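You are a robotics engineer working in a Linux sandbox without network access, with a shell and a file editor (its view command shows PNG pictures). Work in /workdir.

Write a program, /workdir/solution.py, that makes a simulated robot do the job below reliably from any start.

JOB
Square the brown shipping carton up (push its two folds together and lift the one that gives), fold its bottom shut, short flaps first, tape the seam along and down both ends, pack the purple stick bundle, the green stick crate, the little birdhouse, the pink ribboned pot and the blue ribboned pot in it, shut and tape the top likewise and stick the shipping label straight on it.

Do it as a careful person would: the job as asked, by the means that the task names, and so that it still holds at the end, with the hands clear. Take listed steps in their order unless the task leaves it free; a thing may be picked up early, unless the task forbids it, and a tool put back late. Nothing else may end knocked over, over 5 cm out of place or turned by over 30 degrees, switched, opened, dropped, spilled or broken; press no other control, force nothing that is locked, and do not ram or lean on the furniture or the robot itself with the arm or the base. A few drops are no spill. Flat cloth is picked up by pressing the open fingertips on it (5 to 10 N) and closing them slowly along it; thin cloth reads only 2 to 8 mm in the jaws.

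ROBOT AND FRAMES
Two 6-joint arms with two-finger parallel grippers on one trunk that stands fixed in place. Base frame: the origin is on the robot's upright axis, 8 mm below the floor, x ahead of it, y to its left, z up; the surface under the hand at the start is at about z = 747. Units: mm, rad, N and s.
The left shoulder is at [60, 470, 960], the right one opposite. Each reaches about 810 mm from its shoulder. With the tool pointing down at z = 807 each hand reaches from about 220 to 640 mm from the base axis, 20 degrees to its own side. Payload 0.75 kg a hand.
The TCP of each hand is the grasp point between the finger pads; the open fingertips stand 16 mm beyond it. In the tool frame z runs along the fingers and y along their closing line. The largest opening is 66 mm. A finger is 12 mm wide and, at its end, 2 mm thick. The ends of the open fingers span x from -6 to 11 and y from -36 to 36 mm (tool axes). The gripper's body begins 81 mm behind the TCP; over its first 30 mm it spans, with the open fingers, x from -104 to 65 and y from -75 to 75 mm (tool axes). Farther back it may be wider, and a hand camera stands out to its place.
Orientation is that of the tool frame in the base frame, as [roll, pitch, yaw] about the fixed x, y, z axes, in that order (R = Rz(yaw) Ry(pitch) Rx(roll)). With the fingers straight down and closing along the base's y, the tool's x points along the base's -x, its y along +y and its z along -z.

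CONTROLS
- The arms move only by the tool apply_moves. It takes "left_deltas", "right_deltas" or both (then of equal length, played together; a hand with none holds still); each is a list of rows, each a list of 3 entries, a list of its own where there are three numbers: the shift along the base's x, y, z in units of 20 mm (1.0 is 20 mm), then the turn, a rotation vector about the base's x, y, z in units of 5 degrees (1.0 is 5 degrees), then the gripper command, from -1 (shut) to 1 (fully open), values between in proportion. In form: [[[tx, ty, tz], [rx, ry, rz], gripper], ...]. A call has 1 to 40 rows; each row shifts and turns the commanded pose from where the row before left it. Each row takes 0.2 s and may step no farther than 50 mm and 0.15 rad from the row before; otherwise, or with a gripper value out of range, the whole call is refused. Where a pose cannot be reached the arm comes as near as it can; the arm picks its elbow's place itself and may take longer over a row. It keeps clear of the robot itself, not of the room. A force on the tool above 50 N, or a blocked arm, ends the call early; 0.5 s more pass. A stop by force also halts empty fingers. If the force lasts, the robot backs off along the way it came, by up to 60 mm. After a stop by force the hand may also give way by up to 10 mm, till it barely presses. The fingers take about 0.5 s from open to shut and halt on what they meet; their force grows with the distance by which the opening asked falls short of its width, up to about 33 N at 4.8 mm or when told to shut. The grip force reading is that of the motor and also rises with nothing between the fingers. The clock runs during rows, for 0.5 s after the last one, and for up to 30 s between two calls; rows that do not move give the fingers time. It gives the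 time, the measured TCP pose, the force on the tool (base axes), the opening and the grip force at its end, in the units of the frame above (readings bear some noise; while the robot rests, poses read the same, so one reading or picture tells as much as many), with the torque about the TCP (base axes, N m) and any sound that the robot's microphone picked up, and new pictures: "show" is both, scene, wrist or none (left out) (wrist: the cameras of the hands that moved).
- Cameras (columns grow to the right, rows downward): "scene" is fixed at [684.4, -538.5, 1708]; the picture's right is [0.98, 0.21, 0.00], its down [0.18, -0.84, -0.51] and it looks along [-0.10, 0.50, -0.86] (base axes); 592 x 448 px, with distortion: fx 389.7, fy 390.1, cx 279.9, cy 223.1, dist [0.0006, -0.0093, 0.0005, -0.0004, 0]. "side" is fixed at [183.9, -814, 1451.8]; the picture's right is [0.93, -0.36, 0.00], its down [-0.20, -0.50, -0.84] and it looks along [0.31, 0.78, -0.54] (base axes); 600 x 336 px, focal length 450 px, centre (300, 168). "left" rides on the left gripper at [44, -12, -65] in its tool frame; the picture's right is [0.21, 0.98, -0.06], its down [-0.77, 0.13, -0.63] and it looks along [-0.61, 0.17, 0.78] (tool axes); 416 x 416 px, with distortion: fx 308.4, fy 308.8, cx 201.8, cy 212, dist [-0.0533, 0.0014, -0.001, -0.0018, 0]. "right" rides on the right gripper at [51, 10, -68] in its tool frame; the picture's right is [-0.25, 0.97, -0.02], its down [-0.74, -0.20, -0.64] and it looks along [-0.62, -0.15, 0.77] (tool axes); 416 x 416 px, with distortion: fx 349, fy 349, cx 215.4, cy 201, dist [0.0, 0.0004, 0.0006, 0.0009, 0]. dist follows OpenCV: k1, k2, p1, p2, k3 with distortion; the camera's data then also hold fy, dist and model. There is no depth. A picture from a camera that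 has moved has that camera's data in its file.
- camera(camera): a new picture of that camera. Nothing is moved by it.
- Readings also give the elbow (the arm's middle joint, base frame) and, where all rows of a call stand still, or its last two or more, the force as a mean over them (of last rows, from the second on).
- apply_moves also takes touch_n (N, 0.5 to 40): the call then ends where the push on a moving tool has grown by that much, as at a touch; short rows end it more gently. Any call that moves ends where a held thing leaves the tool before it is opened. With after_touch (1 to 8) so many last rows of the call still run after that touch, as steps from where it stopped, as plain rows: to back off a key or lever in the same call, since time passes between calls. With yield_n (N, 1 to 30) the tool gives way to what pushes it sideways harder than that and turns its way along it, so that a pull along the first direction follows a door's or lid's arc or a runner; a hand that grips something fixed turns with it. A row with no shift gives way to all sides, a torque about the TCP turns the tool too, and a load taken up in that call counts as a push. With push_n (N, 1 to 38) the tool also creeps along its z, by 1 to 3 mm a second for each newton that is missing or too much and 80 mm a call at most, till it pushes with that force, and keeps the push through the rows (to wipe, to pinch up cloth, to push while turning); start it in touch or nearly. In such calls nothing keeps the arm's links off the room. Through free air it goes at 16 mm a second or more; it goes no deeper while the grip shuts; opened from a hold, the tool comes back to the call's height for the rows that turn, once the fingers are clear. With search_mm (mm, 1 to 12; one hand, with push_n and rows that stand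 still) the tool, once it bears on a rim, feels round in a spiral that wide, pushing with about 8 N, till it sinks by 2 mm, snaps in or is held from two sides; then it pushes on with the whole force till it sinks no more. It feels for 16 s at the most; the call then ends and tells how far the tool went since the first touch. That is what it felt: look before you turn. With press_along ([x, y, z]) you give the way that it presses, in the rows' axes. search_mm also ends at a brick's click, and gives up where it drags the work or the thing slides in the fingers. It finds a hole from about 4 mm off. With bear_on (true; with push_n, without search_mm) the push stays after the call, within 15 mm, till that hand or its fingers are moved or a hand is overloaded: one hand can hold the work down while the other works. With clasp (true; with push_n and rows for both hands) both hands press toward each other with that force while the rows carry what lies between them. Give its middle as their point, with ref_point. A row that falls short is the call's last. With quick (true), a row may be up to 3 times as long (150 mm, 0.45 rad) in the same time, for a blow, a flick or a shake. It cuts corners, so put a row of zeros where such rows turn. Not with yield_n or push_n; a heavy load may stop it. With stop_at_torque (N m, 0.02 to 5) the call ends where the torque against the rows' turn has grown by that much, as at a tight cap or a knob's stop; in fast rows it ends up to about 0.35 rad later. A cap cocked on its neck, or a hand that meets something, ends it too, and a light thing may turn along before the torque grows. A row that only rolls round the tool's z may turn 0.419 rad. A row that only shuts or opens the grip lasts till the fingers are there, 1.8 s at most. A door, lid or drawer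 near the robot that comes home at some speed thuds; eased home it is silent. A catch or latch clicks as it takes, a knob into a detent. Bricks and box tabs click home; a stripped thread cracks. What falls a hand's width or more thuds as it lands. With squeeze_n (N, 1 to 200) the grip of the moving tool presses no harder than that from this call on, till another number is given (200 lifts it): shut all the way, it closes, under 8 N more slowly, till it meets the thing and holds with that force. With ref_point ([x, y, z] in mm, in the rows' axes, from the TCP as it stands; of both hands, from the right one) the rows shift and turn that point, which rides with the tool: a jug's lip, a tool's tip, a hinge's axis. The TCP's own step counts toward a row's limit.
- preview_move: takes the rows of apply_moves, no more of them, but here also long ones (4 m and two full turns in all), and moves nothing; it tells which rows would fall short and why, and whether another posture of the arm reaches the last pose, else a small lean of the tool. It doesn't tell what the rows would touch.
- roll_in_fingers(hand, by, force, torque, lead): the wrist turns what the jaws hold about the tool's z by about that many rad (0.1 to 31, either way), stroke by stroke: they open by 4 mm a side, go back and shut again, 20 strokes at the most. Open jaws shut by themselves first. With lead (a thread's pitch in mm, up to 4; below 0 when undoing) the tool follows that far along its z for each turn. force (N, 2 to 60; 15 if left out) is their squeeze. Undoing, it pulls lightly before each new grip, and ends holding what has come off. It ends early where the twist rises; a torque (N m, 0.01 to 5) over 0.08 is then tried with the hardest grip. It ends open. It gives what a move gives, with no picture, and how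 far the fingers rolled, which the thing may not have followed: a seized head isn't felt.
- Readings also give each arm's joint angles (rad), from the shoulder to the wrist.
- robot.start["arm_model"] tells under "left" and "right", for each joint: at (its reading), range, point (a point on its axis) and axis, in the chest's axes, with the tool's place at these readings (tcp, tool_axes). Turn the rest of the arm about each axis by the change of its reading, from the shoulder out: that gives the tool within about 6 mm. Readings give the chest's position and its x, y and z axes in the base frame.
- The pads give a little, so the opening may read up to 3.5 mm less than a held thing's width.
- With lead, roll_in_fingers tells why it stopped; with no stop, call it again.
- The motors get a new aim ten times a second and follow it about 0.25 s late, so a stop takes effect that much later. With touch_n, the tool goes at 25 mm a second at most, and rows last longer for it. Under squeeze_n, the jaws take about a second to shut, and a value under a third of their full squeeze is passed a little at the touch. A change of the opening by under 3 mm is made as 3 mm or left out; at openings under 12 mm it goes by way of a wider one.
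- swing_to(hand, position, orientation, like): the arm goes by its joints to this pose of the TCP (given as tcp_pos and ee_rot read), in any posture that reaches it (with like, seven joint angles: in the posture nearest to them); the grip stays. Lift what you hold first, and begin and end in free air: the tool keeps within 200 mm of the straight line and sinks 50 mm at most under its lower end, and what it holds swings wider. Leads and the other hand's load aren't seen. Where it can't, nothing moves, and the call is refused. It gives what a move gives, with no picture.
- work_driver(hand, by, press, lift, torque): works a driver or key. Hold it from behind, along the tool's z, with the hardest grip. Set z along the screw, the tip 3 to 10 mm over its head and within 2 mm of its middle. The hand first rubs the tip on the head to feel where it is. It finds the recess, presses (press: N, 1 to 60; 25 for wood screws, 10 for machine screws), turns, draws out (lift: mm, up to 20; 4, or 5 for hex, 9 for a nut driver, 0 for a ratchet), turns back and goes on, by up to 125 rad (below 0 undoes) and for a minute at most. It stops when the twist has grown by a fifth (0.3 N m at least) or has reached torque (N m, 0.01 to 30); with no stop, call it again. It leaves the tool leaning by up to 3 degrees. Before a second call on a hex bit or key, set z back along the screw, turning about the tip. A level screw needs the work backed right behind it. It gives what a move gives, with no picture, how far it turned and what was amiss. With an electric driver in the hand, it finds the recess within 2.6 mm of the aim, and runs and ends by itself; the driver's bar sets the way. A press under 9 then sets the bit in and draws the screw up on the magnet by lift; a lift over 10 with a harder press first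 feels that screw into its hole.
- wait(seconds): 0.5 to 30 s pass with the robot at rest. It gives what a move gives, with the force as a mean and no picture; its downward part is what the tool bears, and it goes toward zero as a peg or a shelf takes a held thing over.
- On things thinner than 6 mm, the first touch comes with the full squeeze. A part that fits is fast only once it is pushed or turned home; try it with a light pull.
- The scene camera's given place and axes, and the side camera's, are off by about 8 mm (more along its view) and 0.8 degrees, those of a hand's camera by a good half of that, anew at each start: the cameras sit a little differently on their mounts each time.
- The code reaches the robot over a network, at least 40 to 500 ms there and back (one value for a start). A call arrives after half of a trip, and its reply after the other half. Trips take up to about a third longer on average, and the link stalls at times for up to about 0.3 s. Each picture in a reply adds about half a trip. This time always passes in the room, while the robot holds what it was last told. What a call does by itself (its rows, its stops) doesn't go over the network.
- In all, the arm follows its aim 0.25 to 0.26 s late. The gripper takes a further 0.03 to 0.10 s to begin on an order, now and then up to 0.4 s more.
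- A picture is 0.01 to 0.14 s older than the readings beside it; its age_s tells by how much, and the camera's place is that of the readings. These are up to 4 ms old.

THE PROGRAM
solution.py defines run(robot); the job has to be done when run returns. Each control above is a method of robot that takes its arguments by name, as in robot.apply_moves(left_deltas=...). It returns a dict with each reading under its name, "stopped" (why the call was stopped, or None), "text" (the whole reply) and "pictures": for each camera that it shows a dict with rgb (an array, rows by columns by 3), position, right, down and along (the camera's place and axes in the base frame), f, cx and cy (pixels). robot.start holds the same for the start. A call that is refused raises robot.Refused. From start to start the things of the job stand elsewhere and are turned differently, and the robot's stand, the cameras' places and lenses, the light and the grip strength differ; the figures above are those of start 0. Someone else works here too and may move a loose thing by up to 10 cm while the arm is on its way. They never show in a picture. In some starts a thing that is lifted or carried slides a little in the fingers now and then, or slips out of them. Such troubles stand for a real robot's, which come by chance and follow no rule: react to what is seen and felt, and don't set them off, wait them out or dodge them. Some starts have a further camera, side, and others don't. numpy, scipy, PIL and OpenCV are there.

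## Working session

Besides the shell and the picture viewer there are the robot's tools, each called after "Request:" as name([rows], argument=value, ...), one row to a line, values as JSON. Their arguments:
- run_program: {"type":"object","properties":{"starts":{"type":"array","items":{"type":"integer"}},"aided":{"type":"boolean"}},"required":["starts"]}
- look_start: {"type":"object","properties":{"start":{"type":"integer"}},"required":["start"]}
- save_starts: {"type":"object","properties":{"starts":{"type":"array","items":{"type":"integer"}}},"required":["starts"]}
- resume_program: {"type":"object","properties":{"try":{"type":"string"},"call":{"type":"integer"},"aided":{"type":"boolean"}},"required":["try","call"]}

Start 0 reads:
clock: 0.0
left_tcp_pos: [353.8, 223.2, 1009.8]
left_ee_rot: [3.133, -0.009, -3.141]
left_contact_force: [0.0, -0.1, 0.3]
left_wrist_torque: [-0.01, 0.05, 0.05]
left_grip_width: 66.1
left_grip_force: 0.0
left_joint angles: [0.698, 0.101, 0.0, 1.614, 0.0, 1.44, 0.698]
left_elbow: [128.0, 413.0, 1253.0]
right_tcp_pos: [352.1, -38.5, 1007.4]
right_ee_rot: [-3.126, -0.01, 3.141]
right_contact_force: [-1.0, -0.9, -0.8]
right_wrist_torque: [0.08, -0.08, 0.0]
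right_grip_width: 66.1
right_grip_force: 0.0
right_joint angles: [0.976, 0.646, 0.0, 0.78, 0.0, 1.735, 0.974]
right_elbow: [188.0, -280.9, 1164.1]
chest position: [0.1, -0.1, 959.9]
chest axes: [[1.0, 0.0, 0.0], [0.0, 1.0, 0.0], [0.0, 0.0, 1.0]]
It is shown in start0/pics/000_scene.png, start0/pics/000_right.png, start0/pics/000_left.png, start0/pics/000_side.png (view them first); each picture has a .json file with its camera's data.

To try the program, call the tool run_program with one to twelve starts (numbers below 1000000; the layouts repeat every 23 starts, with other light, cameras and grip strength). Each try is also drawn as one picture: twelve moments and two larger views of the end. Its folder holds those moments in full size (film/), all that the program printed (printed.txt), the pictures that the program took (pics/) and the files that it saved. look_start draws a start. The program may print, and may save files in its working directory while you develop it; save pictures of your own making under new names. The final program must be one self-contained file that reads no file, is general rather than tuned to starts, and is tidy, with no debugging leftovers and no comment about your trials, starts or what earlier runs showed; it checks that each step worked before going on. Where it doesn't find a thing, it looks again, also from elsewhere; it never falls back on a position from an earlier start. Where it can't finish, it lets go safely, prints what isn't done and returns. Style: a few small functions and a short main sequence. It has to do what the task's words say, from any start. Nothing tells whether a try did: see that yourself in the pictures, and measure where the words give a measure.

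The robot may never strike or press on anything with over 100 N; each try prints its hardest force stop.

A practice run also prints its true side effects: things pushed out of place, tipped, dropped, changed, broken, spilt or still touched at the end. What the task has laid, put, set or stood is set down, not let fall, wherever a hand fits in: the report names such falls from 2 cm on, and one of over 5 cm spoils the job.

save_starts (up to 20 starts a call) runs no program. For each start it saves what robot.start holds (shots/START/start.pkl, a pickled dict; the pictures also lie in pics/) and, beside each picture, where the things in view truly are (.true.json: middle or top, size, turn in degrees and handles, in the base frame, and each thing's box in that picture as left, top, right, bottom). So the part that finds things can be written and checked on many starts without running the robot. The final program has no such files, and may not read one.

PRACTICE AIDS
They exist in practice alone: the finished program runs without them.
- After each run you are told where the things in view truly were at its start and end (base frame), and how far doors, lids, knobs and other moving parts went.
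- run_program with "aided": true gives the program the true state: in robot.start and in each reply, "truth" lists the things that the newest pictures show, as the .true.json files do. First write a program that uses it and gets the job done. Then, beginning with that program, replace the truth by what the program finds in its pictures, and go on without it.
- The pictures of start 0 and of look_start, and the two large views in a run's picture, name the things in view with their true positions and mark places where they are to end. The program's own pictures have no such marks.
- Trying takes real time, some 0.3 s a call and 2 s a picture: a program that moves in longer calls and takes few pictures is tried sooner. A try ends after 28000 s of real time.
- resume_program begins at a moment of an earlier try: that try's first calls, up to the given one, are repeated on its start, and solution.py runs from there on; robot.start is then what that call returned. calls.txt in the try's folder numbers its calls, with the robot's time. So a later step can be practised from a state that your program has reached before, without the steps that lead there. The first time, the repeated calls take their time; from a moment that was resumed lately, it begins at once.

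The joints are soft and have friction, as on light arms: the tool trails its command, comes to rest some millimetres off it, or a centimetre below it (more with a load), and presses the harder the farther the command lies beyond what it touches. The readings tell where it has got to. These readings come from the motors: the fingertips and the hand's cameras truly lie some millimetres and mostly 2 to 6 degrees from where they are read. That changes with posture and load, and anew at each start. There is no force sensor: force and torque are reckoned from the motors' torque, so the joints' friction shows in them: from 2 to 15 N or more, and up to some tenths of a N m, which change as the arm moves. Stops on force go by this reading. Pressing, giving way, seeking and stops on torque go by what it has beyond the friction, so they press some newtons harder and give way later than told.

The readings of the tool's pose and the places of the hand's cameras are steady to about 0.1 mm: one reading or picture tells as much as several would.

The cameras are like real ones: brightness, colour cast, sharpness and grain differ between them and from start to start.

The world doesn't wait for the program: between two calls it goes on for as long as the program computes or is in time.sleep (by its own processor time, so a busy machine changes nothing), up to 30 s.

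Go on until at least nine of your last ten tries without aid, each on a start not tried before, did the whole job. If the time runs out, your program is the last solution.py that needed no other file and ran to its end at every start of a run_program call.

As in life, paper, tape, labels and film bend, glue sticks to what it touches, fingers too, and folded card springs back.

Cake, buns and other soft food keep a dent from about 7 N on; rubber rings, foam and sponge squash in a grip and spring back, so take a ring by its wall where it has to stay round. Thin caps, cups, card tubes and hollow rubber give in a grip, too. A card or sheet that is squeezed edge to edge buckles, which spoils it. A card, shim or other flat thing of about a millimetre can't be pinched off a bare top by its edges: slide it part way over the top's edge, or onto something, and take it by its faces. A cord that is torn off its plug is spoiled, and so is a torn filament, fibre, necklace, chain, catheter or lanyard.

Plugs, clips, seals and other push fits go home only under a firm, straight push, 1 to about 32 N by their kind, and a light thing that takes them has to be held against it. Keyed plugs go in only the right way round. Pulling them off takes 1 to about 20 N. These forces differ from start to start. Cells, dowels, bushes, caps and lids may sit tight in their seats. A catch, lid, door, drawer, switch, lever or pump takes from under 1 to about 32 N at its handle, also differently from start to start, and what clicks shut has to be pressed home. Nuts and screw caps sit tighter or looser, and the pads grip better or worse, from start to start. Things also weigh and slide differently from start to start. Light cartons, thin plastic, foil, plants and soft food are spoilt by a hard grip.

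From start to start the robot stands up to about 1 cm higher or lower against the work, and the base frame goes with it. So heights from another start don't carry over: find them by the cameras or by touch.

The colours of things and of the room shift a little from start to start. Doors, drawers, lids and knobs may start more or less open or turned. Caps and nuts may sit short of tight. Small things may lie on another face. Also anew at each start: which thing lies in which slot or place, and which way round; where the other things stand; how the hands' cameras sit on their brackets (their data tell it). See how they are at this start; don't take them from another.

```bash
cd /workdir; ls -laR . | head -60; nproc; free -g; python3 -V
```

```text
.:
total 16
drwxr-xr-x  4 agent agent 4096 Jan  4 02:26 .
drwxr-xr-x 22 root  root  4096 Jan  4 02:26 ..
drwxr-xr-x  2 agent agent 4096 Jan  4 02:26 pics
drwxr-xr-x  3 agent agent 4096 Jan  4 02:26 start0

./pics:
total 8
drwxr-xr-x 2 agent agent 4096 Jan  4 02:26 .
drwxr-xr-x 4 agent agent 4096 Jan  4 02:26 ..

./start0:
total 12
drwxr-xr-x 3 agent agent 4096 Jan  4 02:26 .
drwxr-xr-x 4 agent agent 4096 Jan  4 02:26 ..
drwxr-xr-x 2 agent agent 4096 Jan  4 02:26 pics

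./start0/pics:
total 1188
drwxr-xr-x 2 agent agent   4096 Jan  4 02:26 .
drwxr-xr-x 3 agent agent   4096 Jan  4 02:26 ..
-rw-r--r-- 1 agent agent    273 Jan  1  1970 000_left.json
-rw-r--r-- 1 agent agent 226828 Jan  1  1970 000_left.png
-rw-r--r-- 1 agent agent    272 Jan  1  1970 000_right.json
-rw-r--r-- 1 agent agent 204988 Jan  1  1970 000_right.png
-rw-r--r-- 1 agent agent    273 Jan  1  1970 000_scene.json
-rw-r--r-- 1 agent agent 413920 Jan  1  1970 000_scene.png
-rw-r--r-- 1 agent agent    197 Jan  1  1970 000_side.json
-rw-r--r-- 1 agent agent 331856 Jan  1  1970 000_side.png
2
               total        used        free      shared  buff/cache   available
Mem:               3           0           3           0           0           3
Swap:              0           0           0
Python 3.13.15
```

View /workdir/start0/pics/000_scene.png

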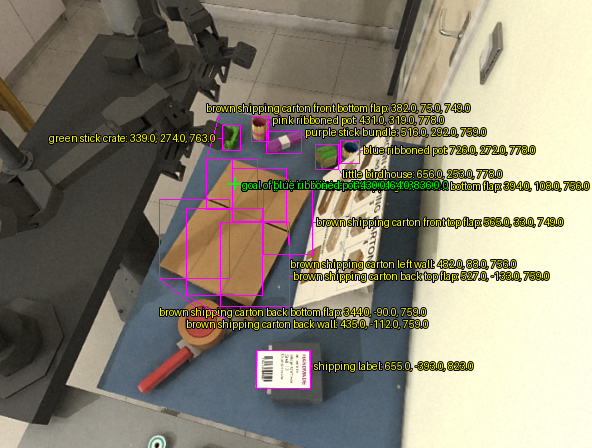

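View /workdir/start0/pics/000_side.png

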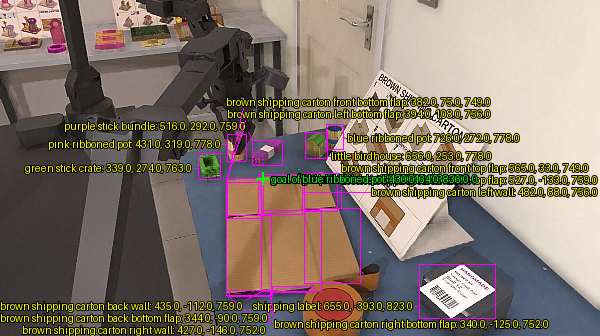

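View /workdir/start0/pics/000_left.png

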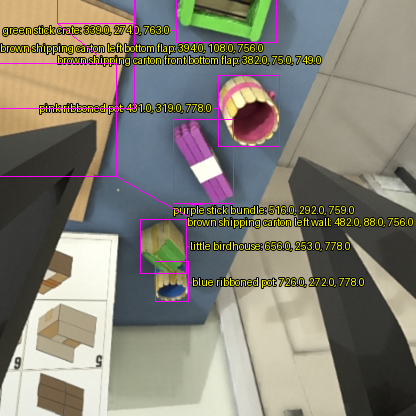

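View /workdir/start0/pics/000_right.png

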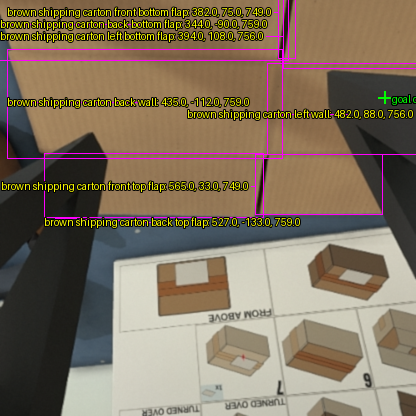

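Request:
save_starts(starts=[0,1,2,3,4,5,6,7,8,9,10,11])

```text
shots/0: start.pkl, pics/000_scene.true.json, pics/000_right.true.json, pics/000_left.true.json, pics/000_side.true.json
shots/1: start.pkl, pics/000_scene.true.json, pics/000_right.true.json, pics/000_left.true.json, pics/000_side.true.json
shots/2: start.pkl, pics/000_scene.true.json, pics/000_right.true.json, pics/000_left.true.json, pics/000_side.true.json
shots/3: start.pkl, pics/000_scene.true.json, pics/000_right.true.json, pics/000_left.true.json, pics/000_side.true.json
shots/4: start.pkl, pics/000_scene.true.json, pics/000_right.true.json, pics/000_left.true.json, pics/000_side.true.json
shots/5: start.pkl, pics/000_scene.true.json, pics/000_right.true.json, pics/000_left.true.json, pics/000_side.true.json
shots/6: start.pkl, pics/000_scene.true.json, pics/000_right.true.json, pics/000_left.true.json, pics/000_side.true.json
shots/7: start.pkl, pics/000_scene.true.json, pics/000_right.true.json, pics/000_left.true.json, pics/000_side.true.json
shots/8: start.pkl, pics/000_scene.true.json, pics/000_right.true.json, pics/000_left.true.json, pics/000_side.true.json
shots/9: start.pkl, pics/000_scene.true.json, pics/000_right.true.json, pics/000_left.true.json, pics/000_side.true.json
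shots/10: start.pkl, pics/000_scene.true.json, pics/000_right.true.json, pics/000_left.true.json, pics/000_side.true.json
shots/11: start.pkl, pics/000_scene.true.json, pics/000_right.true.json, pics/000_left.true.json, pics/000_side.true.json
```

```bash
cd /workdir; ls -R shots | head -40; cat start0/pics/*.json; pip list 2>/dev/null
```

```text
shots:
0
1
10
11
2
3
4
5
6
7
8
9

shots/0:
pics
start.pkl

shots/0/pics:
000_left.json
000_left.png
000_left.true.json
000_right.json
000_right.png
000_right.true.json
000_scene.json
000_scene.png
000_scene.true.json
000_side.json
000_side.png
000_side.true.json

shots/1:
pics
start.pkl

shots/1/pics:
000_left.json
000_left.png
000_left.true.json
{"position": [310.3, 210.6, 1075.5], "right": [-0.2053, 0.9765, 0.0664], "down": [0.7739, 0.1204, 0.6217], "along": [0.5991, 0.179, -0.7804], "f": 308.4, "cx": 201.8, "cy": 212.0, "fy": 308.8, "dist": [-0.0533, 0.0014, -0.001, -0.0018, 0], "model": "radial", "age_s": 0.05}{"position": [300.8, -27.1, 1076.0], "right": [0.2485, 0.9686, -0.0021], "down": [0.7474, -0.1904, 0.6365], "along": [0.6161, -0.1597, -0.7713], "f": 349.0, "cx": 215.4, "cy": 201.0, "fy": 349.0, "dist": [0.0, 0.0004, 0.0006, 0.0009, 0], "model": "radial", "age_s": 0.042}{"position": [684.4, -538.5, 1708.0], "right": [0.9787, 0.2053, 0.0], "down": [0.1766, -0.842, -0.5098], "along": [-0.1047, 0.4989, -0.8603], "f": 389.7, "cx": 279.9, "cy": 223.1, "fy": 390.1, "dist": [0.0006, -0.0093, 0.0005, -0.0004, 0], "model": "radial", "age_s": 0.03}{"position": [183.9, -814.0, 1451.8], "right": [0.9317, -0.3633, 0.0], "down": [-0.1967, -0.5045, -0.8407], "along": [0.3054, 0.7832, -0.5415], "f": 450.2, "cx": 300.0, "cy": 168.0, "age_s": 0.052}
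```

```bash
cd /workdir; cat shots/0/pics/000_scene.true.json; python3 -c "
import pickle
d=pickle.load(open('shots/0/start.pkl','rb'))
for k,v in d.items():
    if k!='pictures': print(k,':',v)
for k,v in d['pictures'].items(): print(k,{a:b for a,b in v.items() if a!='rgb'})
import cv2,scipy,numpy;print(cv2.__version__,scipy.__version__,numpy.__version__)
"; python3 -c "import matplotlib"; python3 -c "import mujoco"; which gcc g++
```

```text
{"time_s": 0.0, "things": [{"name": "purple stick bundle", "centre": [516.0, 292.0, 759.0], "size": [112.0, 30.0, 24.0], "yaw": -144.0, "tilt": 0, "foot_top_z": [747.0, 771.0], "box": [266, 131, 301, 153]}, {"name": "brown shipping carton inside", "top": [430.0, 64.0, 836.0], "size": [228.0, 158.0], "yaw": -103.0}, {"name": "green stick crate", "centre": [339.0, 274.0, 763.0], "size": [74.0, 48.0, 32.0], "yaw": 88.0, "tilt": 0, "foot_top_z": [747.0, 779.0], "box": [222, 125, 240, 150]}, {"name": "little birdhouse", "centre": [656.0, 253.0, 778.0], "size": [50.0, 46.0, 62.0], "yaw": 127.0, "tilt": 0, "foot_top_z": [747.0, 809.0], "box": [315, 144, 338, 169]}, {"name": "pink ribboned pot", "centre": [431.0, 319.0, 778.0], "size": [51.0, 49.0, 61.0], "yaw": -156.0, "tilt": 0, "foot_top_z": [747.0, 808.0], "box": [251, 116, 268, 141]}, {"name": "blue ribboned pot", "centre": [726.0, 272.0, 778.0], "size": [51.0, 49.0, 61.0], "yaw": 133.0, "tilt": 0, "foot_top_z": [747.0, 808.0], "box": [340, 140, 359, 163]}, {"name": "shipping label", "centre": [655.0, -393.0, 823.0], "size": [76.0, 114.0, 0.0], "yaw": -79.0, "tilt": 0, "foot_top_z": [822.0, 823.0], "box": [256, 350, 310, 388]}, {"name": "brown shipping carton back bottom flap", "centre": [344.0, -90.0, 759.0], "handles": [[301.0, -120.0, 759.0]], "moves": "turns", "axis": [-0.23, -0.97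, 0.0], "pivot": [386.0, -100.0, 759.0], "now": 0.0, "shut_open": [90.0, 0.0], "box": [159, 199, 229, 278]}, {"name": "brown shipping carton right bottom flap", "centre": [340.0, -125.0, 752.0], "handles": [[312.0, -91.0, 751.0]], "moves": "turns", "axis": [0.23, 0.97, -0.03], "pivot": [382.0, -135.0, 752.0], "now": -0.0, "shut_open": [90.0, 0.0]}, {"name": "brown shipping carton back wall", "centre": [435.0, -112.0, 759.0], "moves": "turns", "axis": [-0.97, 0.23, 0.0], "pivot": [408.0, -228.0, 757.0], "now": 178.0, "shut_open": [90.0, 0.0], "box": [186, 208, 262, 295]}, {"name": "brown shipping carton left bottom flap", "centre": [394.0, 108.0, 756.0], "handles": [[354.0, 90.0, 757.0]], "moves": "turns", "axis": [-0.23, -0.97, 0.03], "pivot": [436.0, 99.0, 756.0], "now": 0.0, "shut_open": [90.0, 0.0], "box": [206, 159, 257, 208]}, {"name": "brown shipping carton front bottom flap", "centre": [382.0, 75.0, 749.0], "handles": [[357.0, 121.0, 749.0]], "moves": "turns", "axis": [0.23, 0.97, 0.0], "pivot": [424.0, 65.0, 749.0], "now": 0.0, "shut_open": [90.0, 0.0], "box": [206, 159, 232, 209]}, {"name": "brown shipping carton right wall", "centre": [427.0, -146.0, 752.0], "moves": "turns", "axis": [-0.97, 0.23, 0.0], "pivot": [447.0, -63.0, 751.0], "now": 2.0, "shut_open": [90.0, 0.0]}, {"name": "brown shipping carton left wall", "centre": [482.0, 88.0, 756.0], "moves": "turns", "axis": [-0.97, 0.23, 0.0], "pivot": [463.0, 5.0, 757.0], "now": 2.0, "shut_open": [90.0, 0.0], "box": [232, 168, 286, 221]}, {"name": "brown shipping carton back top flap", "centre": [527.0, -133.0, 759.0], "handles": [[561.0, -141.0, 759.0]], "moves": "turns", "axis": [0.23, 0.97, 0.0], "pivot": [485.0, -123.0, 759.0], "now": 0.0, "shut_open": [90.0, 0.0], "box": [220, 222, 289, 306]}, {"name": "brown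 shipping carton front top flap", "centre": [565.0, 33.0, 749.0], "handles": [[599.0, 25.0, 749.0]], "moves": "turns", "axis": [-0.23, -0.97, 0.0], "pivot": [523.0, 42.0, 749.0], "now": 0.0, "shut_open": [90.0, 0.0], "box": [263, 189, 312, 254]}]}stopped : None
text : clock: 0.0
left_tcp_pos: [353.8, 223.2, 1009.8]
left_ee_rot: [3.133, -0.009, -3.141]
left_contact_force: [0.0, -0.1, 0.3]
left_wrist_torque: [-0.01, 0.05, 0.05]
left_grip_width: 66.1
left_grip_force: 0.0
left_joint angles: [0.698, 0.101, 0.0, 1.614, 0.0, 1.44, 0.698]
left_elbow: [128.0, 413.0, 1253.0]
right_tcp_pos: [352.1, -38.5, 1007.4]
right_ee_rot: [-3.126, -0.01, 3.141]
right_contact_force: [-1.0, -0.9, -0.8]
right_wrist_torque: [0.08, -0.08, 0.0]
right_grip_width: 66.1
right_grip_force: 0.0
right_joint angles: [0.976, 0.646, 0.0, 0.78, 0.0, 1.735, 0.974]
right_elbow: [188.0, -280.9, 1164.1]
chest position: [0.1, -0.1, 959.9]
chest axes: [[1.0, 0.0, 0.0], [0.0, 1.0, 0.0], [0.0, 0.0, 1.0]]
clock : 0.0
left_tcp_pos : [353.8, 223.2, 1009.8]
left_ee_rot : [3.133, -0.009, -3.141]
left_contact_force : [0.0, -0.1, 0.3]
left_wrist_torque : [-0.01, 0.05, 0.05]
left_grip_width : 66.1
left_grip_force : 0.0
left_joint angles : [0.698, 0.101, 0.0, 1.614, 0.0, 1.44, 0.698]
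left_elbow : [128.0, 413.0, 1253.0]
right_tcp_pos : [352.1, -38.5, 1007.4]
right_ee_rot : [-3.126, -0.01, 3.141]
right_contact_force : [-1.0, -0.9, -0.8]
right_wrist_torque : [0.08, -0.08, 0.0]
right_grip_width : 66.1
right_grip_force : 0.0
right_joint angles : [0.976, 0.646, 0.0, 0.78, 0.0, 1.735, 0.974]
right_elbow : [188.0, -280.9, 1164.1]
chest position : [0.1, -0.1, 959.9]
chest axes : [[1.0, 0.0, 0.0], [0.0, 1.0, 0.0], [0.0, 0.0, 1.0]]
arm_model : {'left': {'at': [0.69883, 0.10053, 0.00017, 1.61391, -0.00052, 1.44025, 0.69778], 'range': [[-3.05433, 3.05433], [-1.81514, 1.22173], [0.0, 0.0], [0.03491, 3.10669], [-3.05433, 3.05433], [-1.8326, 2.19911], [-3.05433, 3.05433]], 'point': [[60.0, 470.0, -48.1], [60.0, 470.0, 0.0], [60.0, 470.0, 0.0], [128.4, 412.5, 292.5], [280.0, 285.2, 263.9], [355.8, 221.5, 249.5], [354.7, 222.5, 144.8]], 'axis': [[0.0, 0.0, -1.0], [0.6433, 0.7657, 0.0], [0.0, 0.0, 0.0], [0.6433, 0.7657, 0.0], [-0.7578, 0.6366, 0.1433], [0.6433, 0.7656, 0.0005], [0.0098, -0.0089, 0.9999]], 'slides': [False, False, False, False, False, False, False], 'tcp': [353.9, 223.3, 49.8], 'tool_axes': [[-1.0, 0.0002, 0.009], [0.0003, 1.0, 0.0089], [-0.009, 0.0089, -0.9999]]}, 'right': {'at': [0.97599, 0.64577, 0.0, 0.77981, -0.00035, 1.73556, 0.97459], 'range': [[-3.05433, 3.05433], [-1.81514, 1.22173], [0.0, 0.0], [0.03491, 3.10669], [-3.05433, 3.05433], [-1.8326, 2.19911], [-3.05433, 3.05433]], 'point': [[60.0, -470.0, -48.0], [60.0, -470.0, 0.0], [60.0, -470.0, 0.0], [187.8, -281.1, 203.7], [298.7, -117.1, 232.7], [354.1, -35.2, 247.1], [353.0, -36.9, 142.4]], 'axis': [[0.0, 0.0, 1.0], [-0.8283, 0.5603, 0.0], [0.0, 0.0, 0.0], [-0.8283, 0.5603, 0.0], [0.5544, 0.8196, 0.1446], [-0.8283, 0.5603, -0.0004], [-0.0107, -0.0165, -0.9998]], 'slides': [False, False, False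, False, False, False, False], 'tcp': [352.1, -38.5, 47.4], 'tool_axes': [[-1.0, -0.0005, 0.0099], [-0.0007, 0.9999, -0.0165], [-0.0099, -0.0165, -0.9998]]}}
scene {'position': array([ 684.4, -538.5, 1708. ]), 'right': array([0.9787, 0.2053, 0.    ]), 'down': array([ 0.1766, -0.842 , -0.5098]), 'along': array([-0.1047,  0.4989, -0.8603]), 'f': 389.7, 'cx': 279.9, 'cy': 223.1, 'fy': 390.1, 'dist': array([ 0.0006, -0.0093,  0.0005, -0.0004,  0.    ]), 'model': 'radial', 'age_s': 0.03}
right {'position': array([ 300.8,  -27.1, 1076. ]), 'right': array([ 0.2485,  0.9686, -0.0021]), 'down': array([ 0.7474, -0.1904,  0.6365]), 'along': array([ 0.6161, -0.1597, -0.7713]), 'f': 349.0, 'cx': 215.4, 'cy': 201.0, 'fy': 349.0, 'dist': array([0.    , 0.0004, 0.0006, 0.0009, 0.    ]), 'model': 'radial', 'age_s': 0.042}
left {'position': array([ 310.3,  210.6, 1075.5]), 'right': array([-0.2053,  0.9765,  0.0664]), 'down': array([0.7739, 0.1204, 0.6217]), 'along': array([ 0.5991,  0.179 , -0.7804]), 'f': 308.4, 'cx': 201.8, 'cy': 212.0, 'fy': 308.8, 'dist': array([-0.0533,  0.0014, -0.001 , -0.0018,  0.    ]), 'model': 'radial', 'age_s': 0.05}
side {'position': array([ 183.9, -814. , 1451.8]), 'right': array([ 0.9317, -0.3633,  0.    ]), 'down': array([-0.1967, -0.5045, -0.8407]), 'along': array([ 0.3054,  0.7832, -0.5415]), 'f': 450.2, 'cx': 300.0, 'cy': 168.0, 'age_s': 0.052}
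4.12.0 1.16.1 2.3.5Traceback (most recent call last):
  File "<string>", line 1, in <module>
    import matplotlib
ModuleNotFoundError: No module named 'matplotlib'
which: no gcc in (/usr/local/sbin:/usr/local/bin:/usr/sbin:/usr/bin:/sbin:/bin)
which: no g++ in (/usr/local/sbin:/usr/local/bin:/usr/sbin:/usr/bin:/sbin:/bin)
```

```bash
cd /workdir; mkdir -p tmp; cat > mont.py <<'E'
import sys,cv2,numpy as np
def mont(files,cols,out,scale=1.0,label=True):
    ims=[]
    for f in files:
        im=cv2.imread(f) if isinstance(f,str) else f
        im=cv2.resize(im,None,fx=scale,fy=scale,interpolation=cv2.INTER_CUBIC if scale>1 else cv2.INTER_AREA)
        if label and isinstance(f,str): cv2.putText(im,f[-28:],(3,12),0,0.4,(0,255,255),1)
        ims.append(im)
    h=max(i.shape[0] for i in ims);w=max(i.shape[1] for i in ims)
    rows=(len(ims)+cols-1)//cols
    M=np.zeros((rows*h,cols*w,3),np.uint8)
    for k,i in enumerate(ims): M[k//cols*h:k//cols*h+i.shape[0],k%cols*w:k%cols*w+i.shape[1]]=i
    cv2.imwrite(out,M)
if __name__=='__main__':
    mont(sys.argv[4:],int(sys.argv[2]),sys.argv[1],float(sys.argv[3]))
E
python3 mont.py tmp/a.png 3 1 shots/{0,1,2,3,4,5,6,7,8}/pics/000_scene.png; python3 mont.py tmp/b.png 1 2.5 shots/0/pics/000_side.png
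```

```text
(no output)
```

View /workdir/tmp/a.png

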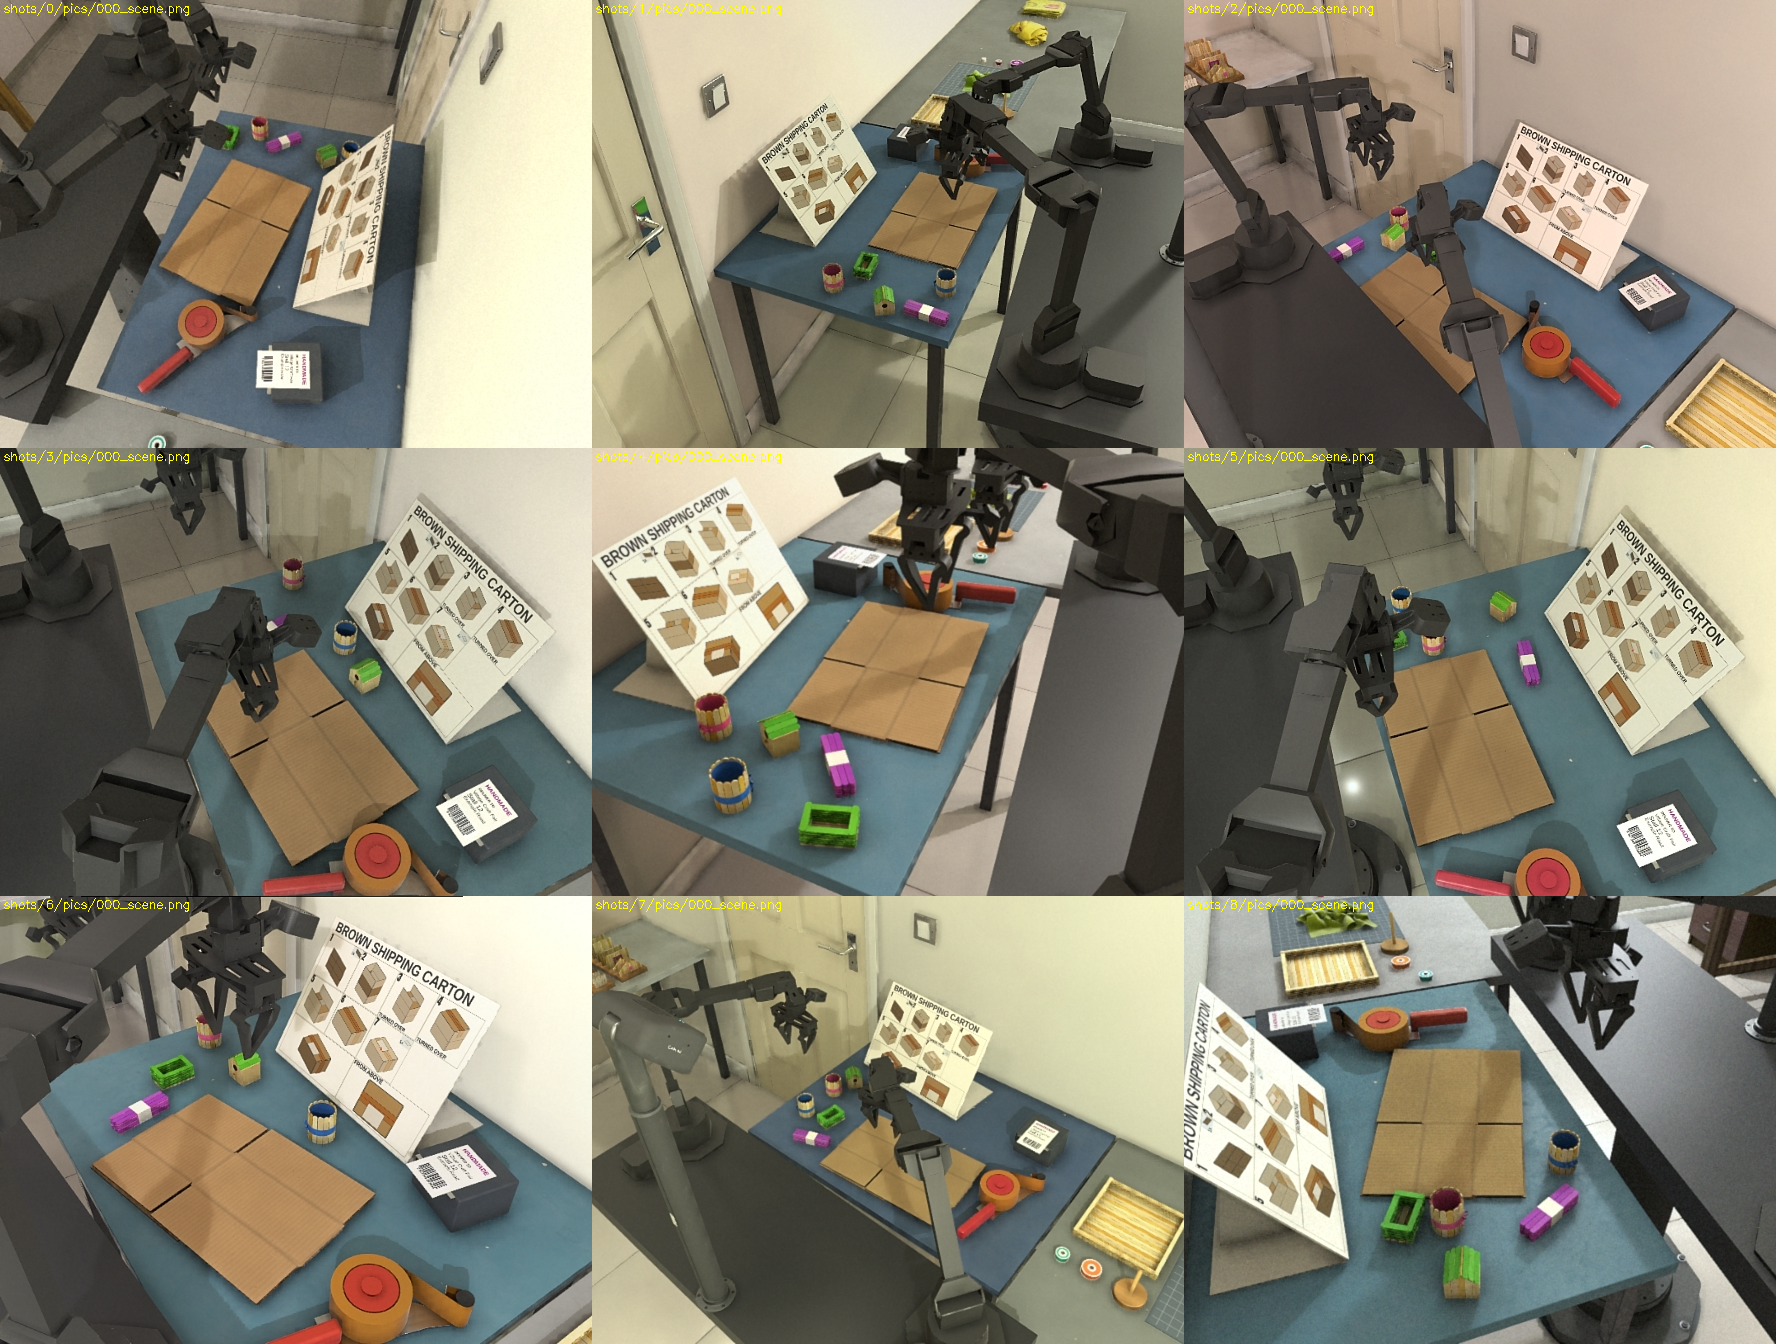

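View /workdir/tmp/b.png

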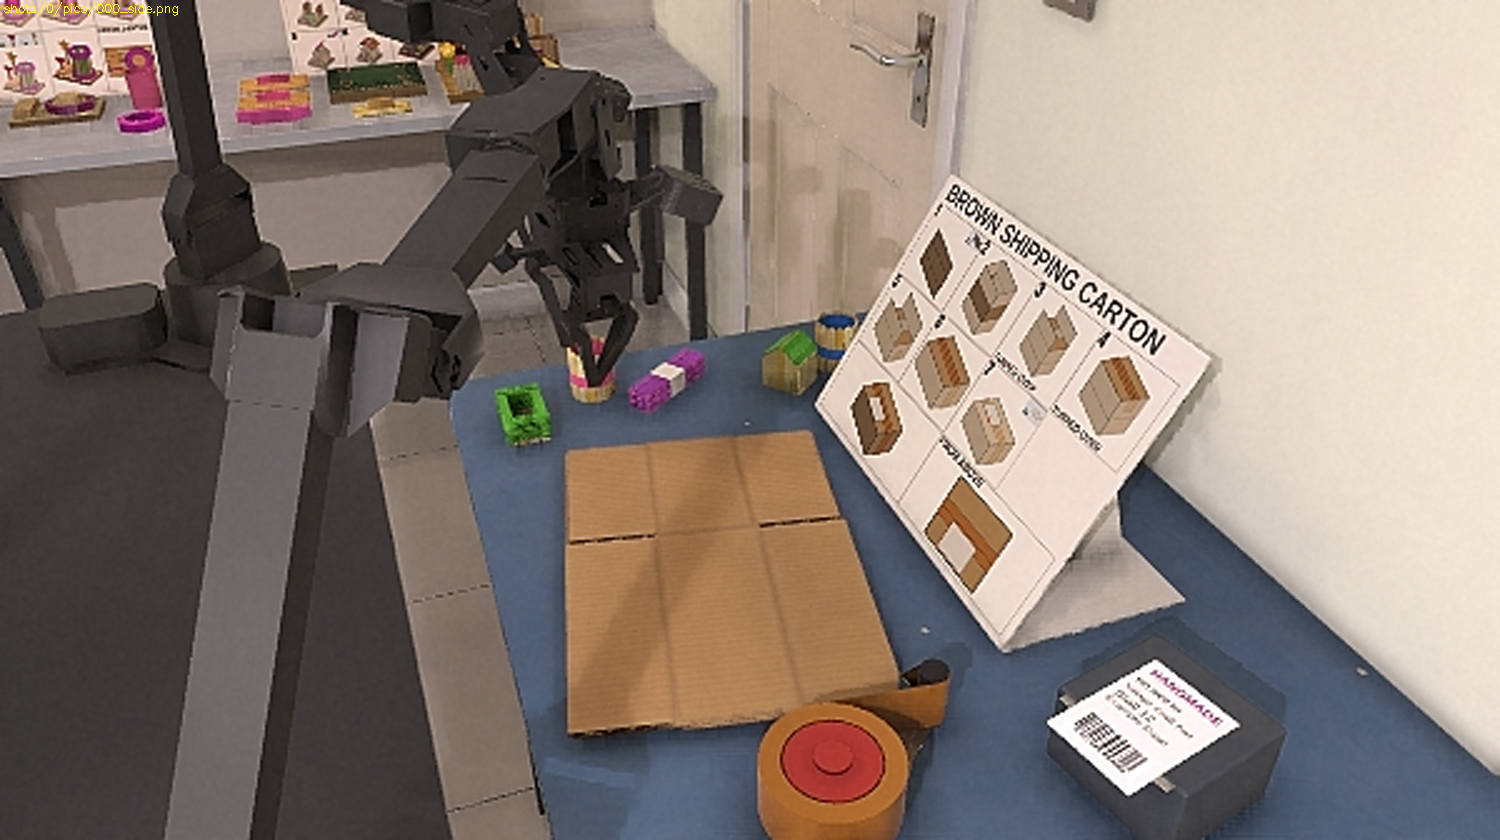

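Request:
save_starts(starts=[12,13,14,15,16,17,18,19,20,21,22,23,24,25])

```text
shots/12: start.pkl, pics/000_scene.true.json, pics/000_right.true.json, pics/000_left.true.json, pics/000_side.true.json
shots/13: start.pkl, pics/000_scene.true.json, pics/000_right.true.json, pics/000_left.true.json, pics/000_side.true.json
shots/14: start.pkl, pics/000_scene.true.json, pics/000_right.true.json, pics/000_left.true.json, pics/000_side.true.json
shots/15: start.pkl, pics/000_scene.true.json, pics/000_right.true.json, pics/000_left.true.json, pics/000_side.true.json
shots/16: start.pkl, pics/000_scene.true.json, pics/000_right.true.json, pics/000_left.true.json, pics/000_side.true.json
shots/17: start.pkl, pics/000_scene.true.json, pics/000_right.true.json, pics/000_left.true.json, pics/000_side.true.json
shots/18: start.pkl, pics/000_scene.true.json, pics/000_right.true.json, pics/000_left.true.json, pics/000_side.true.json
shots/19: start.pkl, pics/000_scene.true.json, pics/000_right.true.json, pics/000_left.true.json, pics/000_side.true.json
shots/20: start.pkl, pics/000_scene.true.json, pics/000_right.true.json, pics/000_left.true.json, pics/000_side.true.json
shots/21: start.pkl, pics/000_scene.true.json, pics/000_right.true.json, pics/000_left.true.json, pics/000_side.true.json
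shots/22: start.pkl, pics/000_scene.true.json, pics/000_right.true.json, pics/000_left.true.json, pics/000_side.true.json
shots/23: start.pkl, pics/000_scene.true.json, pics/000_right.true.json, pics/000_left.true.json, pics/000_side.true.json
shots/24: start.pkl, pics/000_scene.true.json, pics/000_right.true.json, pics/000_left.true.json, pics/000_side.true.json
shots/25: start.pkl, pics/000_scene.true.json, pics/000_right.true.json, pics/000_left.true.json, pics/000_side.true.json
```

```bash
cd /workdir; python3 -c "
import json,glob,pickle
for s in range(26):
    T={}
    for f in glob.glob(f'shots/{s}/pics/*.true.json'):
        for t in json.load(open(f))['things']: T[t['name']]=t
    d=pickle.load(open(f'shots/{s}/start.pkl','rb'))
    i=T.get('brown shipping carton inside',{})
    bw=T.get('brown shipping carton back wall',{})
    l=T.get('shipping label',{})
    print(s,list(d['pictures'])[-1],d['pictures']['scene']['position'],'in',i.get('top'),i.get('size'),i.get('yaw'),'bw',bw.get('pivot'),bw.get('now'),'lab',l.get('centre'),l.get('yaw'),l.get('size'))
    print('    ',[(n.split()[0],[int(x) for x in t['centre']],int(t['yaw']),t['tilt']) for n,t in T.items() if 'shipping' not in n])
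    if s==0: print(sorted(T))
"
```

```text
0 side [ 684.4 -538.5 1708. ] in [430.0, 64.0, 836.0] [228.0, 158.0] -103.0 bw [408.0, -228.0, 757.0] 178.0 lab [655.0, -393.0, 823.0] -79.0 [76.0, 114.0, 0.0]
     [('purple', [516, 292, 759], -144, 0), ('green', [339, 274, 763], 88, 0), ('little', [656, 253, 778], 127, 0), ('pink', [431, 319, 778], -156, 0), ('blue', [726, 272, 778], 133, 0)]
['blue ribboned pot', 'brown shipping carton back bottom flap', 'brown shipping carton back top flap', 'brown shipping carton back wall', 'brown shipping carton front bottom flap', 'brown shipping carton front top flap', 'brown shipping carton inside', 'brown shipping carton left bottom flap', 'brown shipping carton left wall', 'brown shipping carton right bottom flap', 'brown shipping carton right wall', 'green stick crate', 'little birdhouse', 'pink ribboned pot', 'purple stick bundle', 'shipping label']
1 side [  61.1 1360.5 1881.2] in [427.0, 15.0, 838.0] [228.0, 158.0] -94.0 bw [452.0, -277.0, 760.0] 178.0 lab [643.0, -416.0, 825.0] -94.0 [76.0, 114.0, 0.0]
     [('purple', [374, 332, 762], -7, 0), ('green', [583, 216, 766], -88, 0), ('little', [483, 340, 781], -154, 0), ('pink', [639, 305, 780], -94, 0), ('blue', [352, 230, 780], 84, 0)]
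2 side [-219.1 -684.7 1832. ] in [237.0, 195.0, 821.0] [228.0, 158.0] -79.0 bw [337.0, -81.0, 743.0] 178.0 lab [713.0, -205.0, 808.0] -102.0 [76.0, 114.0, 0.0]
     [('purple', [250, 453, 745], 4, 0), ('green', [447, 301, 749], 70, 0), ('little', [378, 403, 764], 108, 0), ('pink', [431, 450, 763], 63, 0), ('blue', [526, 440, 763], -73, 0)]
3 side [ 242.7 -543.7 1669.7] in [382.0, 36.0, 838.0] [228.0, 158.0] -79.0 bw [483.0, -239.0, 759.0] 178.0 lab [665.0, -301.0, 825.0] -83.0 [76.0, 114.0, 0.0]
     [('purple', [480, 260, 762], 16, 0), ('green', [330, 310, 766], 40, 0), ('little', [627, 61, 781], -77, 0), ('pink', [587, 408, 780], 41, 0), ('blue', [626, 169, 780], 161, 0)]
4 side [ 170.4  745.6 1363.4] in [394.0, -19.0, 821.0] [228.0, 158.0] -89.0 bw [442.0, -308.0, 742.0] 178.0 lab [634.0, -390.0, 807.0] -94.0 [76.0, 114.0, 0.0]
     [('purple', [437, 184, 744], 126, 0), ('green', [397, 299, 748], 15, 0), ('little', [543, 166, 763], 143, 0), ('pink', [657, 175, 763], -171, 0), ('blue', [551, 295, 763], -49, 0)]
5 side [ 294.2 -501.  1695.6] in [384.0, 105.0, 820.0] [228.0, 158.0] -90.0 bw [428.0, -186.0, 741.0] 178.0 lab [690.0, -314.0, 806.0] -88.0 [76.0, 114.0, 0.0]
     [('purple', [643, 146, 743], -100, 0), ('green', [353, 312, 747], 9, 0), ('little', [646, 320, 762], -153, 0), ('pink', [451, 269, 762], 93, 0), ('blue', [412, 410, 762], -10, 0)]
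6 side [  66.7 -792.9 1469.7] in [350.0, -125.0, 822.0] [228.0, 158.0] -81.0 bw [437.0, -405.0, 743.0] 178.0 lab [651.0, -456.0, 809.0] -107.0 [76.0, 114.0, 0.0]
     [('purple', [375, 45, 746], -174, 0), ('green', [484, 112, 750], 178, 0), ('little', [602, 25, 765], -90, 0), ('pink', [617, 179, 764], 133, 0), ('blue', [606, -208, 764], -114, 0)]
7 side [-493.7 -779.5 2053.2] in [383.0, 71.0, 821.0] [228.0, 158.0] -85.0 bw [453.0, -214.0, 742.0] 178.0 lab [727.0, -279.0, 808.0] -89.0 [76.0, 114.0, 0.0]
     [('purple', [338, 268, 745], -67, 0), ('green', [441, 288, 749], 172, 0), ('little', [619, 356, 764], -35, 0), ('pink', [545, 378, 763], -1, 0), ('blue', [417, 375, 763], -140, 0)]
8 side [ 625.3  720.2 1455.1] in [426.0, 33.0, 827.0] [228.0, 158.0] -109.0 bw [371.0, -255.0, 749.0] 178.0 lab [684.0, -391.0, 814.0] -89.0 [76.0, 114.0, 0.0]
     [('purple', [356, 221, 751], -153, 0), ('green', [577, 159, 755], 60, 0), ('little', [522, 293, 770], -19, 0), ('pink', [514, 184, 769], -129, 0), ('blue', [291, 123, 769], -174, 0)]
9 side [ 620.4 -901.1 1601.3] in [384.0, -83.0, 827.0] [228.0, 158.0] -80.0 bw None None lab [717.0, -431.0, 814.0] -98.0 [76.0, 114.0, 0.0]
     [('purple', [654, -129, 750], 3, 0), ('green', [449, 122, 754], -139, 0), ('little', [482, 278, 769], -1, 0), ('pink', [349, 119, 769], 18, 0), ('blue', [621, 177, 769], -132, 0), ('orange', [502, -736, 746], -87, 0), ('teal', [516, -656, 746], -127, 0), ('ribbon', [503, -842, 792], -87, 0)]
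10 side [   8.4 -794.3 1890.4] in [395.0, 59.0, 833.0] [228.0, 158.0] -91.0 bw [434.0, -231.0, 754.0] 178.0 lab [692.0, -323.0, 820.0] -94.0 [76.0, 114.0, 0.0]
     [('purple', [347, 356, 757], 67, 0), ('green', [499, 278, 761], -31, 0), ('little', [406, 254, 776], 35, 0), ('pink', [663, 344, 775], 87, 0), ('blue', [325, 216, 775], -178, 0)]
11 side [-128.1 -493.1 1980.5] in [420.0, 150.0, 825.0] [228.0, 158.0] -89.0 bw [470.0, -139.0, 746.0] 178.0 lab [673.0, -260.0, 811.0] -89.0 [76.0, 114.0, 0.0]
     [('purple', [642, 385, 748], 125, 0), ('green', [304, 442, 752], -93, 0), ('little', [466, 471, 767], -131, 0), ('pink', [507, 379, 767], -117, 0), ('blue', [675, 170, 767], -46, 0), ('red', [432, -258, 765], 48, 0)]
12 side [ 115.6 -797.8 1442.3] in [366.0, -46.0, 823.0] [228.0, 158.0] -89.0 bw [413.0, -335.0, 744.0] 178.0 lab [658.0, -422.0, 810.0] -87.0 [76.0, 114.0, 0.0]
     [('purple', [348, 142, 747], -1, 0), ('green', [478, 143, 751], 172, 0), ('little', [693, 225, 766], 152, 0), ('pink', [613, 132, 765], 163, 0), ('blue', [479, 243, 765], -62, 0)]
13 side [ 210.2 -554.1 1655.4] in [400.0, 83.0, 837.0] [228.0, 158.0] -79.0 bw [498.0, -193.0, 758.0] 178.0 lab [711.0, -287.0, 824.0] -47.0 [76.0, 114.0, 0.0]
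     [('purple', [652, 373, 760], 122, 0), ('green', [414, 322, 764], -8, 0), ('little', [365, 420, 779], -122, 0), ('pink', [509, 397, 779], 141, 0), ('blue', [548, 270, 779], -89, 0)]
14 side [ 179.1  758.9 1462.7] in [341.0, 38.0, 819.0] [228.0, 158.0] -91.0 bw [379.0, -252.0, 740.0] 178.0 lab [611.0, -391.0, 806.0] -98.0 [76.0, 114.0, 0.0]
     [('purple', [316, 257, 742], -125, 0), ('green', [396, 263, 746], -105, 0), ('little', [528, 343, 761], 27, 0), ('pink', [372, 377, 761], 89, 0), ('blue', [613, 141, 761], -29, 0)]
15 side [ -11.6 -628.5 1617.2] in [385.0, 161.0, 825.0] [228.0, 158.0] -83.0 bw None None lab [676.0, -223.0, 812.0] -83.0 [76.0, 114.0, 0.0]
     [('purple', [391, 466, 749], -142, 0), ('green', [623, 100, 753], -50, 0), ('little', [326, 334, 768], 167, 0), ('pink', [628, 271, 767], -175, 0), ('blue', [523, 345, 767], 66, 0), ('ribbon', [510, -630, 791], -83, 0), ('orange', [517, -542, 745], -124, 0), ('teal', [446, -472, 745], -117, 0), ('stick', [701, -516, 749], -81, 0)]
16 side [ 532.2 -688.  1626.3] in [339.0, 25.0, 826.0] [228.0, 158.0] -96.0 bw [352.0, -268.0, 747.0] 178.0 lab [721.0, -366.0, 812.0] -83.0 [76.0, 114.0, 0.0]
     [('purple', [402, 236, 749], 18, 0), ('green', [511, 323, 753], 30, 0), ('little', [654, 341, 768], 2, 0), ('pink', [608, 270, 768], 102, 0), ('blue', [604, 122, 768], -81, 0)]
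17 side [  -8.9  707.6 1912.6] in [400.0, 82.0, 823.0] [228.0, 158.0] -83.0 bw [480.0, -200.0, 744.0] 178.0 lab [658.0, -364.0, 810.0] -120.0 [76.0, 114.0, 0.0]
     [('purple', [526, 286, 747], 154, 0), ('green', [582, 342, 751], 142, 0), ('little', [645, 234, 766], 29, 0), ('pink', [732, 263, 765], 120, 0), ('blue', [416, 310, 765], 159, 0)]
18 side [ 308.8  794.1 1468. ] in [412.0, 100.0, 824.0] [228.0, 158.0] -116.0 bw [327.0, -180.0, 745.0] 178.0 lab [586.0, -337.0, 810.0] -110.0 [76.0, 114.0, 0.0]
     [('purple', [492, 294, 747], 3, 0), ('green', [344, 274, 751], 174, 0), ('little', [615, 180, 766], -106, 0), ('pink', [515, 364, 766], 72, 0), ('blue', [405, 358, 766], 121, 0)]
19 side [  11.9  391.3 1656. ] in [381.0, 85.0, 824.0] [228.0, 158.0] -95.0 bw [401.0, -207.0, 745.0] 178.0 lab [673.0, -326.0, 811.0] -99.0 [76.0, 114.0, 0.0]
     [('purple', [285, 307, 747], -72, 0), ('green', [371, 316, 751], -141, 0), ('little', [620, -34, 766], -118, 0), ('pink', [599, 199, 766], 133, 0), ('blue', [535, 296, 766], -168, 0), ('red', [426, -342, 764], 0, 0)]
20 side [ 236.3 -517.2 1637.8] in [413.0, 156.0, 836.0] [228.0, 158.0] -87.0 bw [473.0, -131.0, 757.0] 178.0 lab [663.0, -253.0, 823.0] -84.0 [76.0, 114.0, 0.0]
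     [('purple', [251, 405, 759], -99, 0), ('green', [340, 338, 763], -150, 0), ('little', [537, 339, 778], 109, 0), ('pink', [451, 423, 778], -64, 0), ('blue', [614, 267, 778], 35, 0)]
21 side [ 156.2  341.  1683.3] in [437.0, -24.0, 829.0] [228.0, 158.0] -94.0 bw [459.0, -316.0, 750.0] 178.0 lab [648.0, -456.0, 815.0] -94.0 [76.0, 114.0, 0.0]
     [('purple', [361, 184, 752], 114, 0), ('green', [460, 145, 756], -65, 0), ('little', [517, 250, 771], -66, 0), ('pink', [659, 250, 771], -178, 0), ('blue', [637, 122, 771], -100, 0), ('red', [427, -418, 769], 53, 0)]
22 side [ 780.7 -645.1 1491.8] in [376.0, 37.0, 828.0] [228.0, 158.0] -86.0 bw [443.0, -249.0, 750.0] 178.0 lab [662.0, -297.0, 815.0] -119.0 [76.0, 114.0, 0.0]
     [('purple', [542, 223, 752], 154, 0), ('green', [334, 312, 756], -3, 0), ('little', [543, 334, 771], 179, 0), ('pink', [436, 221, 770], 112, 0), ('blue', [658, 209, 770], 115, 0)]
23 side [  43.4  751.9 1821.9] in [430.0, 64.0, 836.0] [228.0, 158.0] -103.0 bw [408.0, -228.0, 757.0] 178.0 lab [655.0, -393.0, 823.0] -79.0 [76.0, 114.0, 0.0]
     [('purple', [516, 292, 759], -144, 0), ('green', [339, 274, 763], 88, 0), ('little', [656, 253, 778], 127, 0), ('pink', [431, 319, 778], -156, 0), ('blue', [726, 272, 778], 133, 0)]
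24 side [ 111.9 -711.7 1555.1] in [428.0, 15.0, 838.0] [228.0, 158.0] -94.0 bw [452.0, -277.0, 760.0] 178.0 lab [643.0, -416.0, 825.0] -94.0 [76.0, 114.0, 0.0]
     [('purple', [374, 332, 762], -7, 0), ('green', [583, 216, 766], -88, 0), ('little', [483, 339, 781], -154, 0), ('pink', [639, 305, 780], -94, 0), ('blue', [352, 229, 780], 84, 0)]
25 side [ -45.9 1184.9 1583.7] in [237.0, 195.0, 821.0] [228.0, 158.0] -79.0 bw [337.0, -81.0, 743.0] 178.0 lab [713.0, -205.0, 808.0] -102.0 [76.0, 114.0, 0.0]
     [('purple', [250, 453, 745], 4, 0), ('green', [447, 301, 749], 70, 0), ('little', [378, 403, 764], 108, 0), ('pink', [431, 450, 763], 63, 0), ('blue', [526, 440, 763], -73, 0), ('red', [437, -189, 762], 89, 0)]
```

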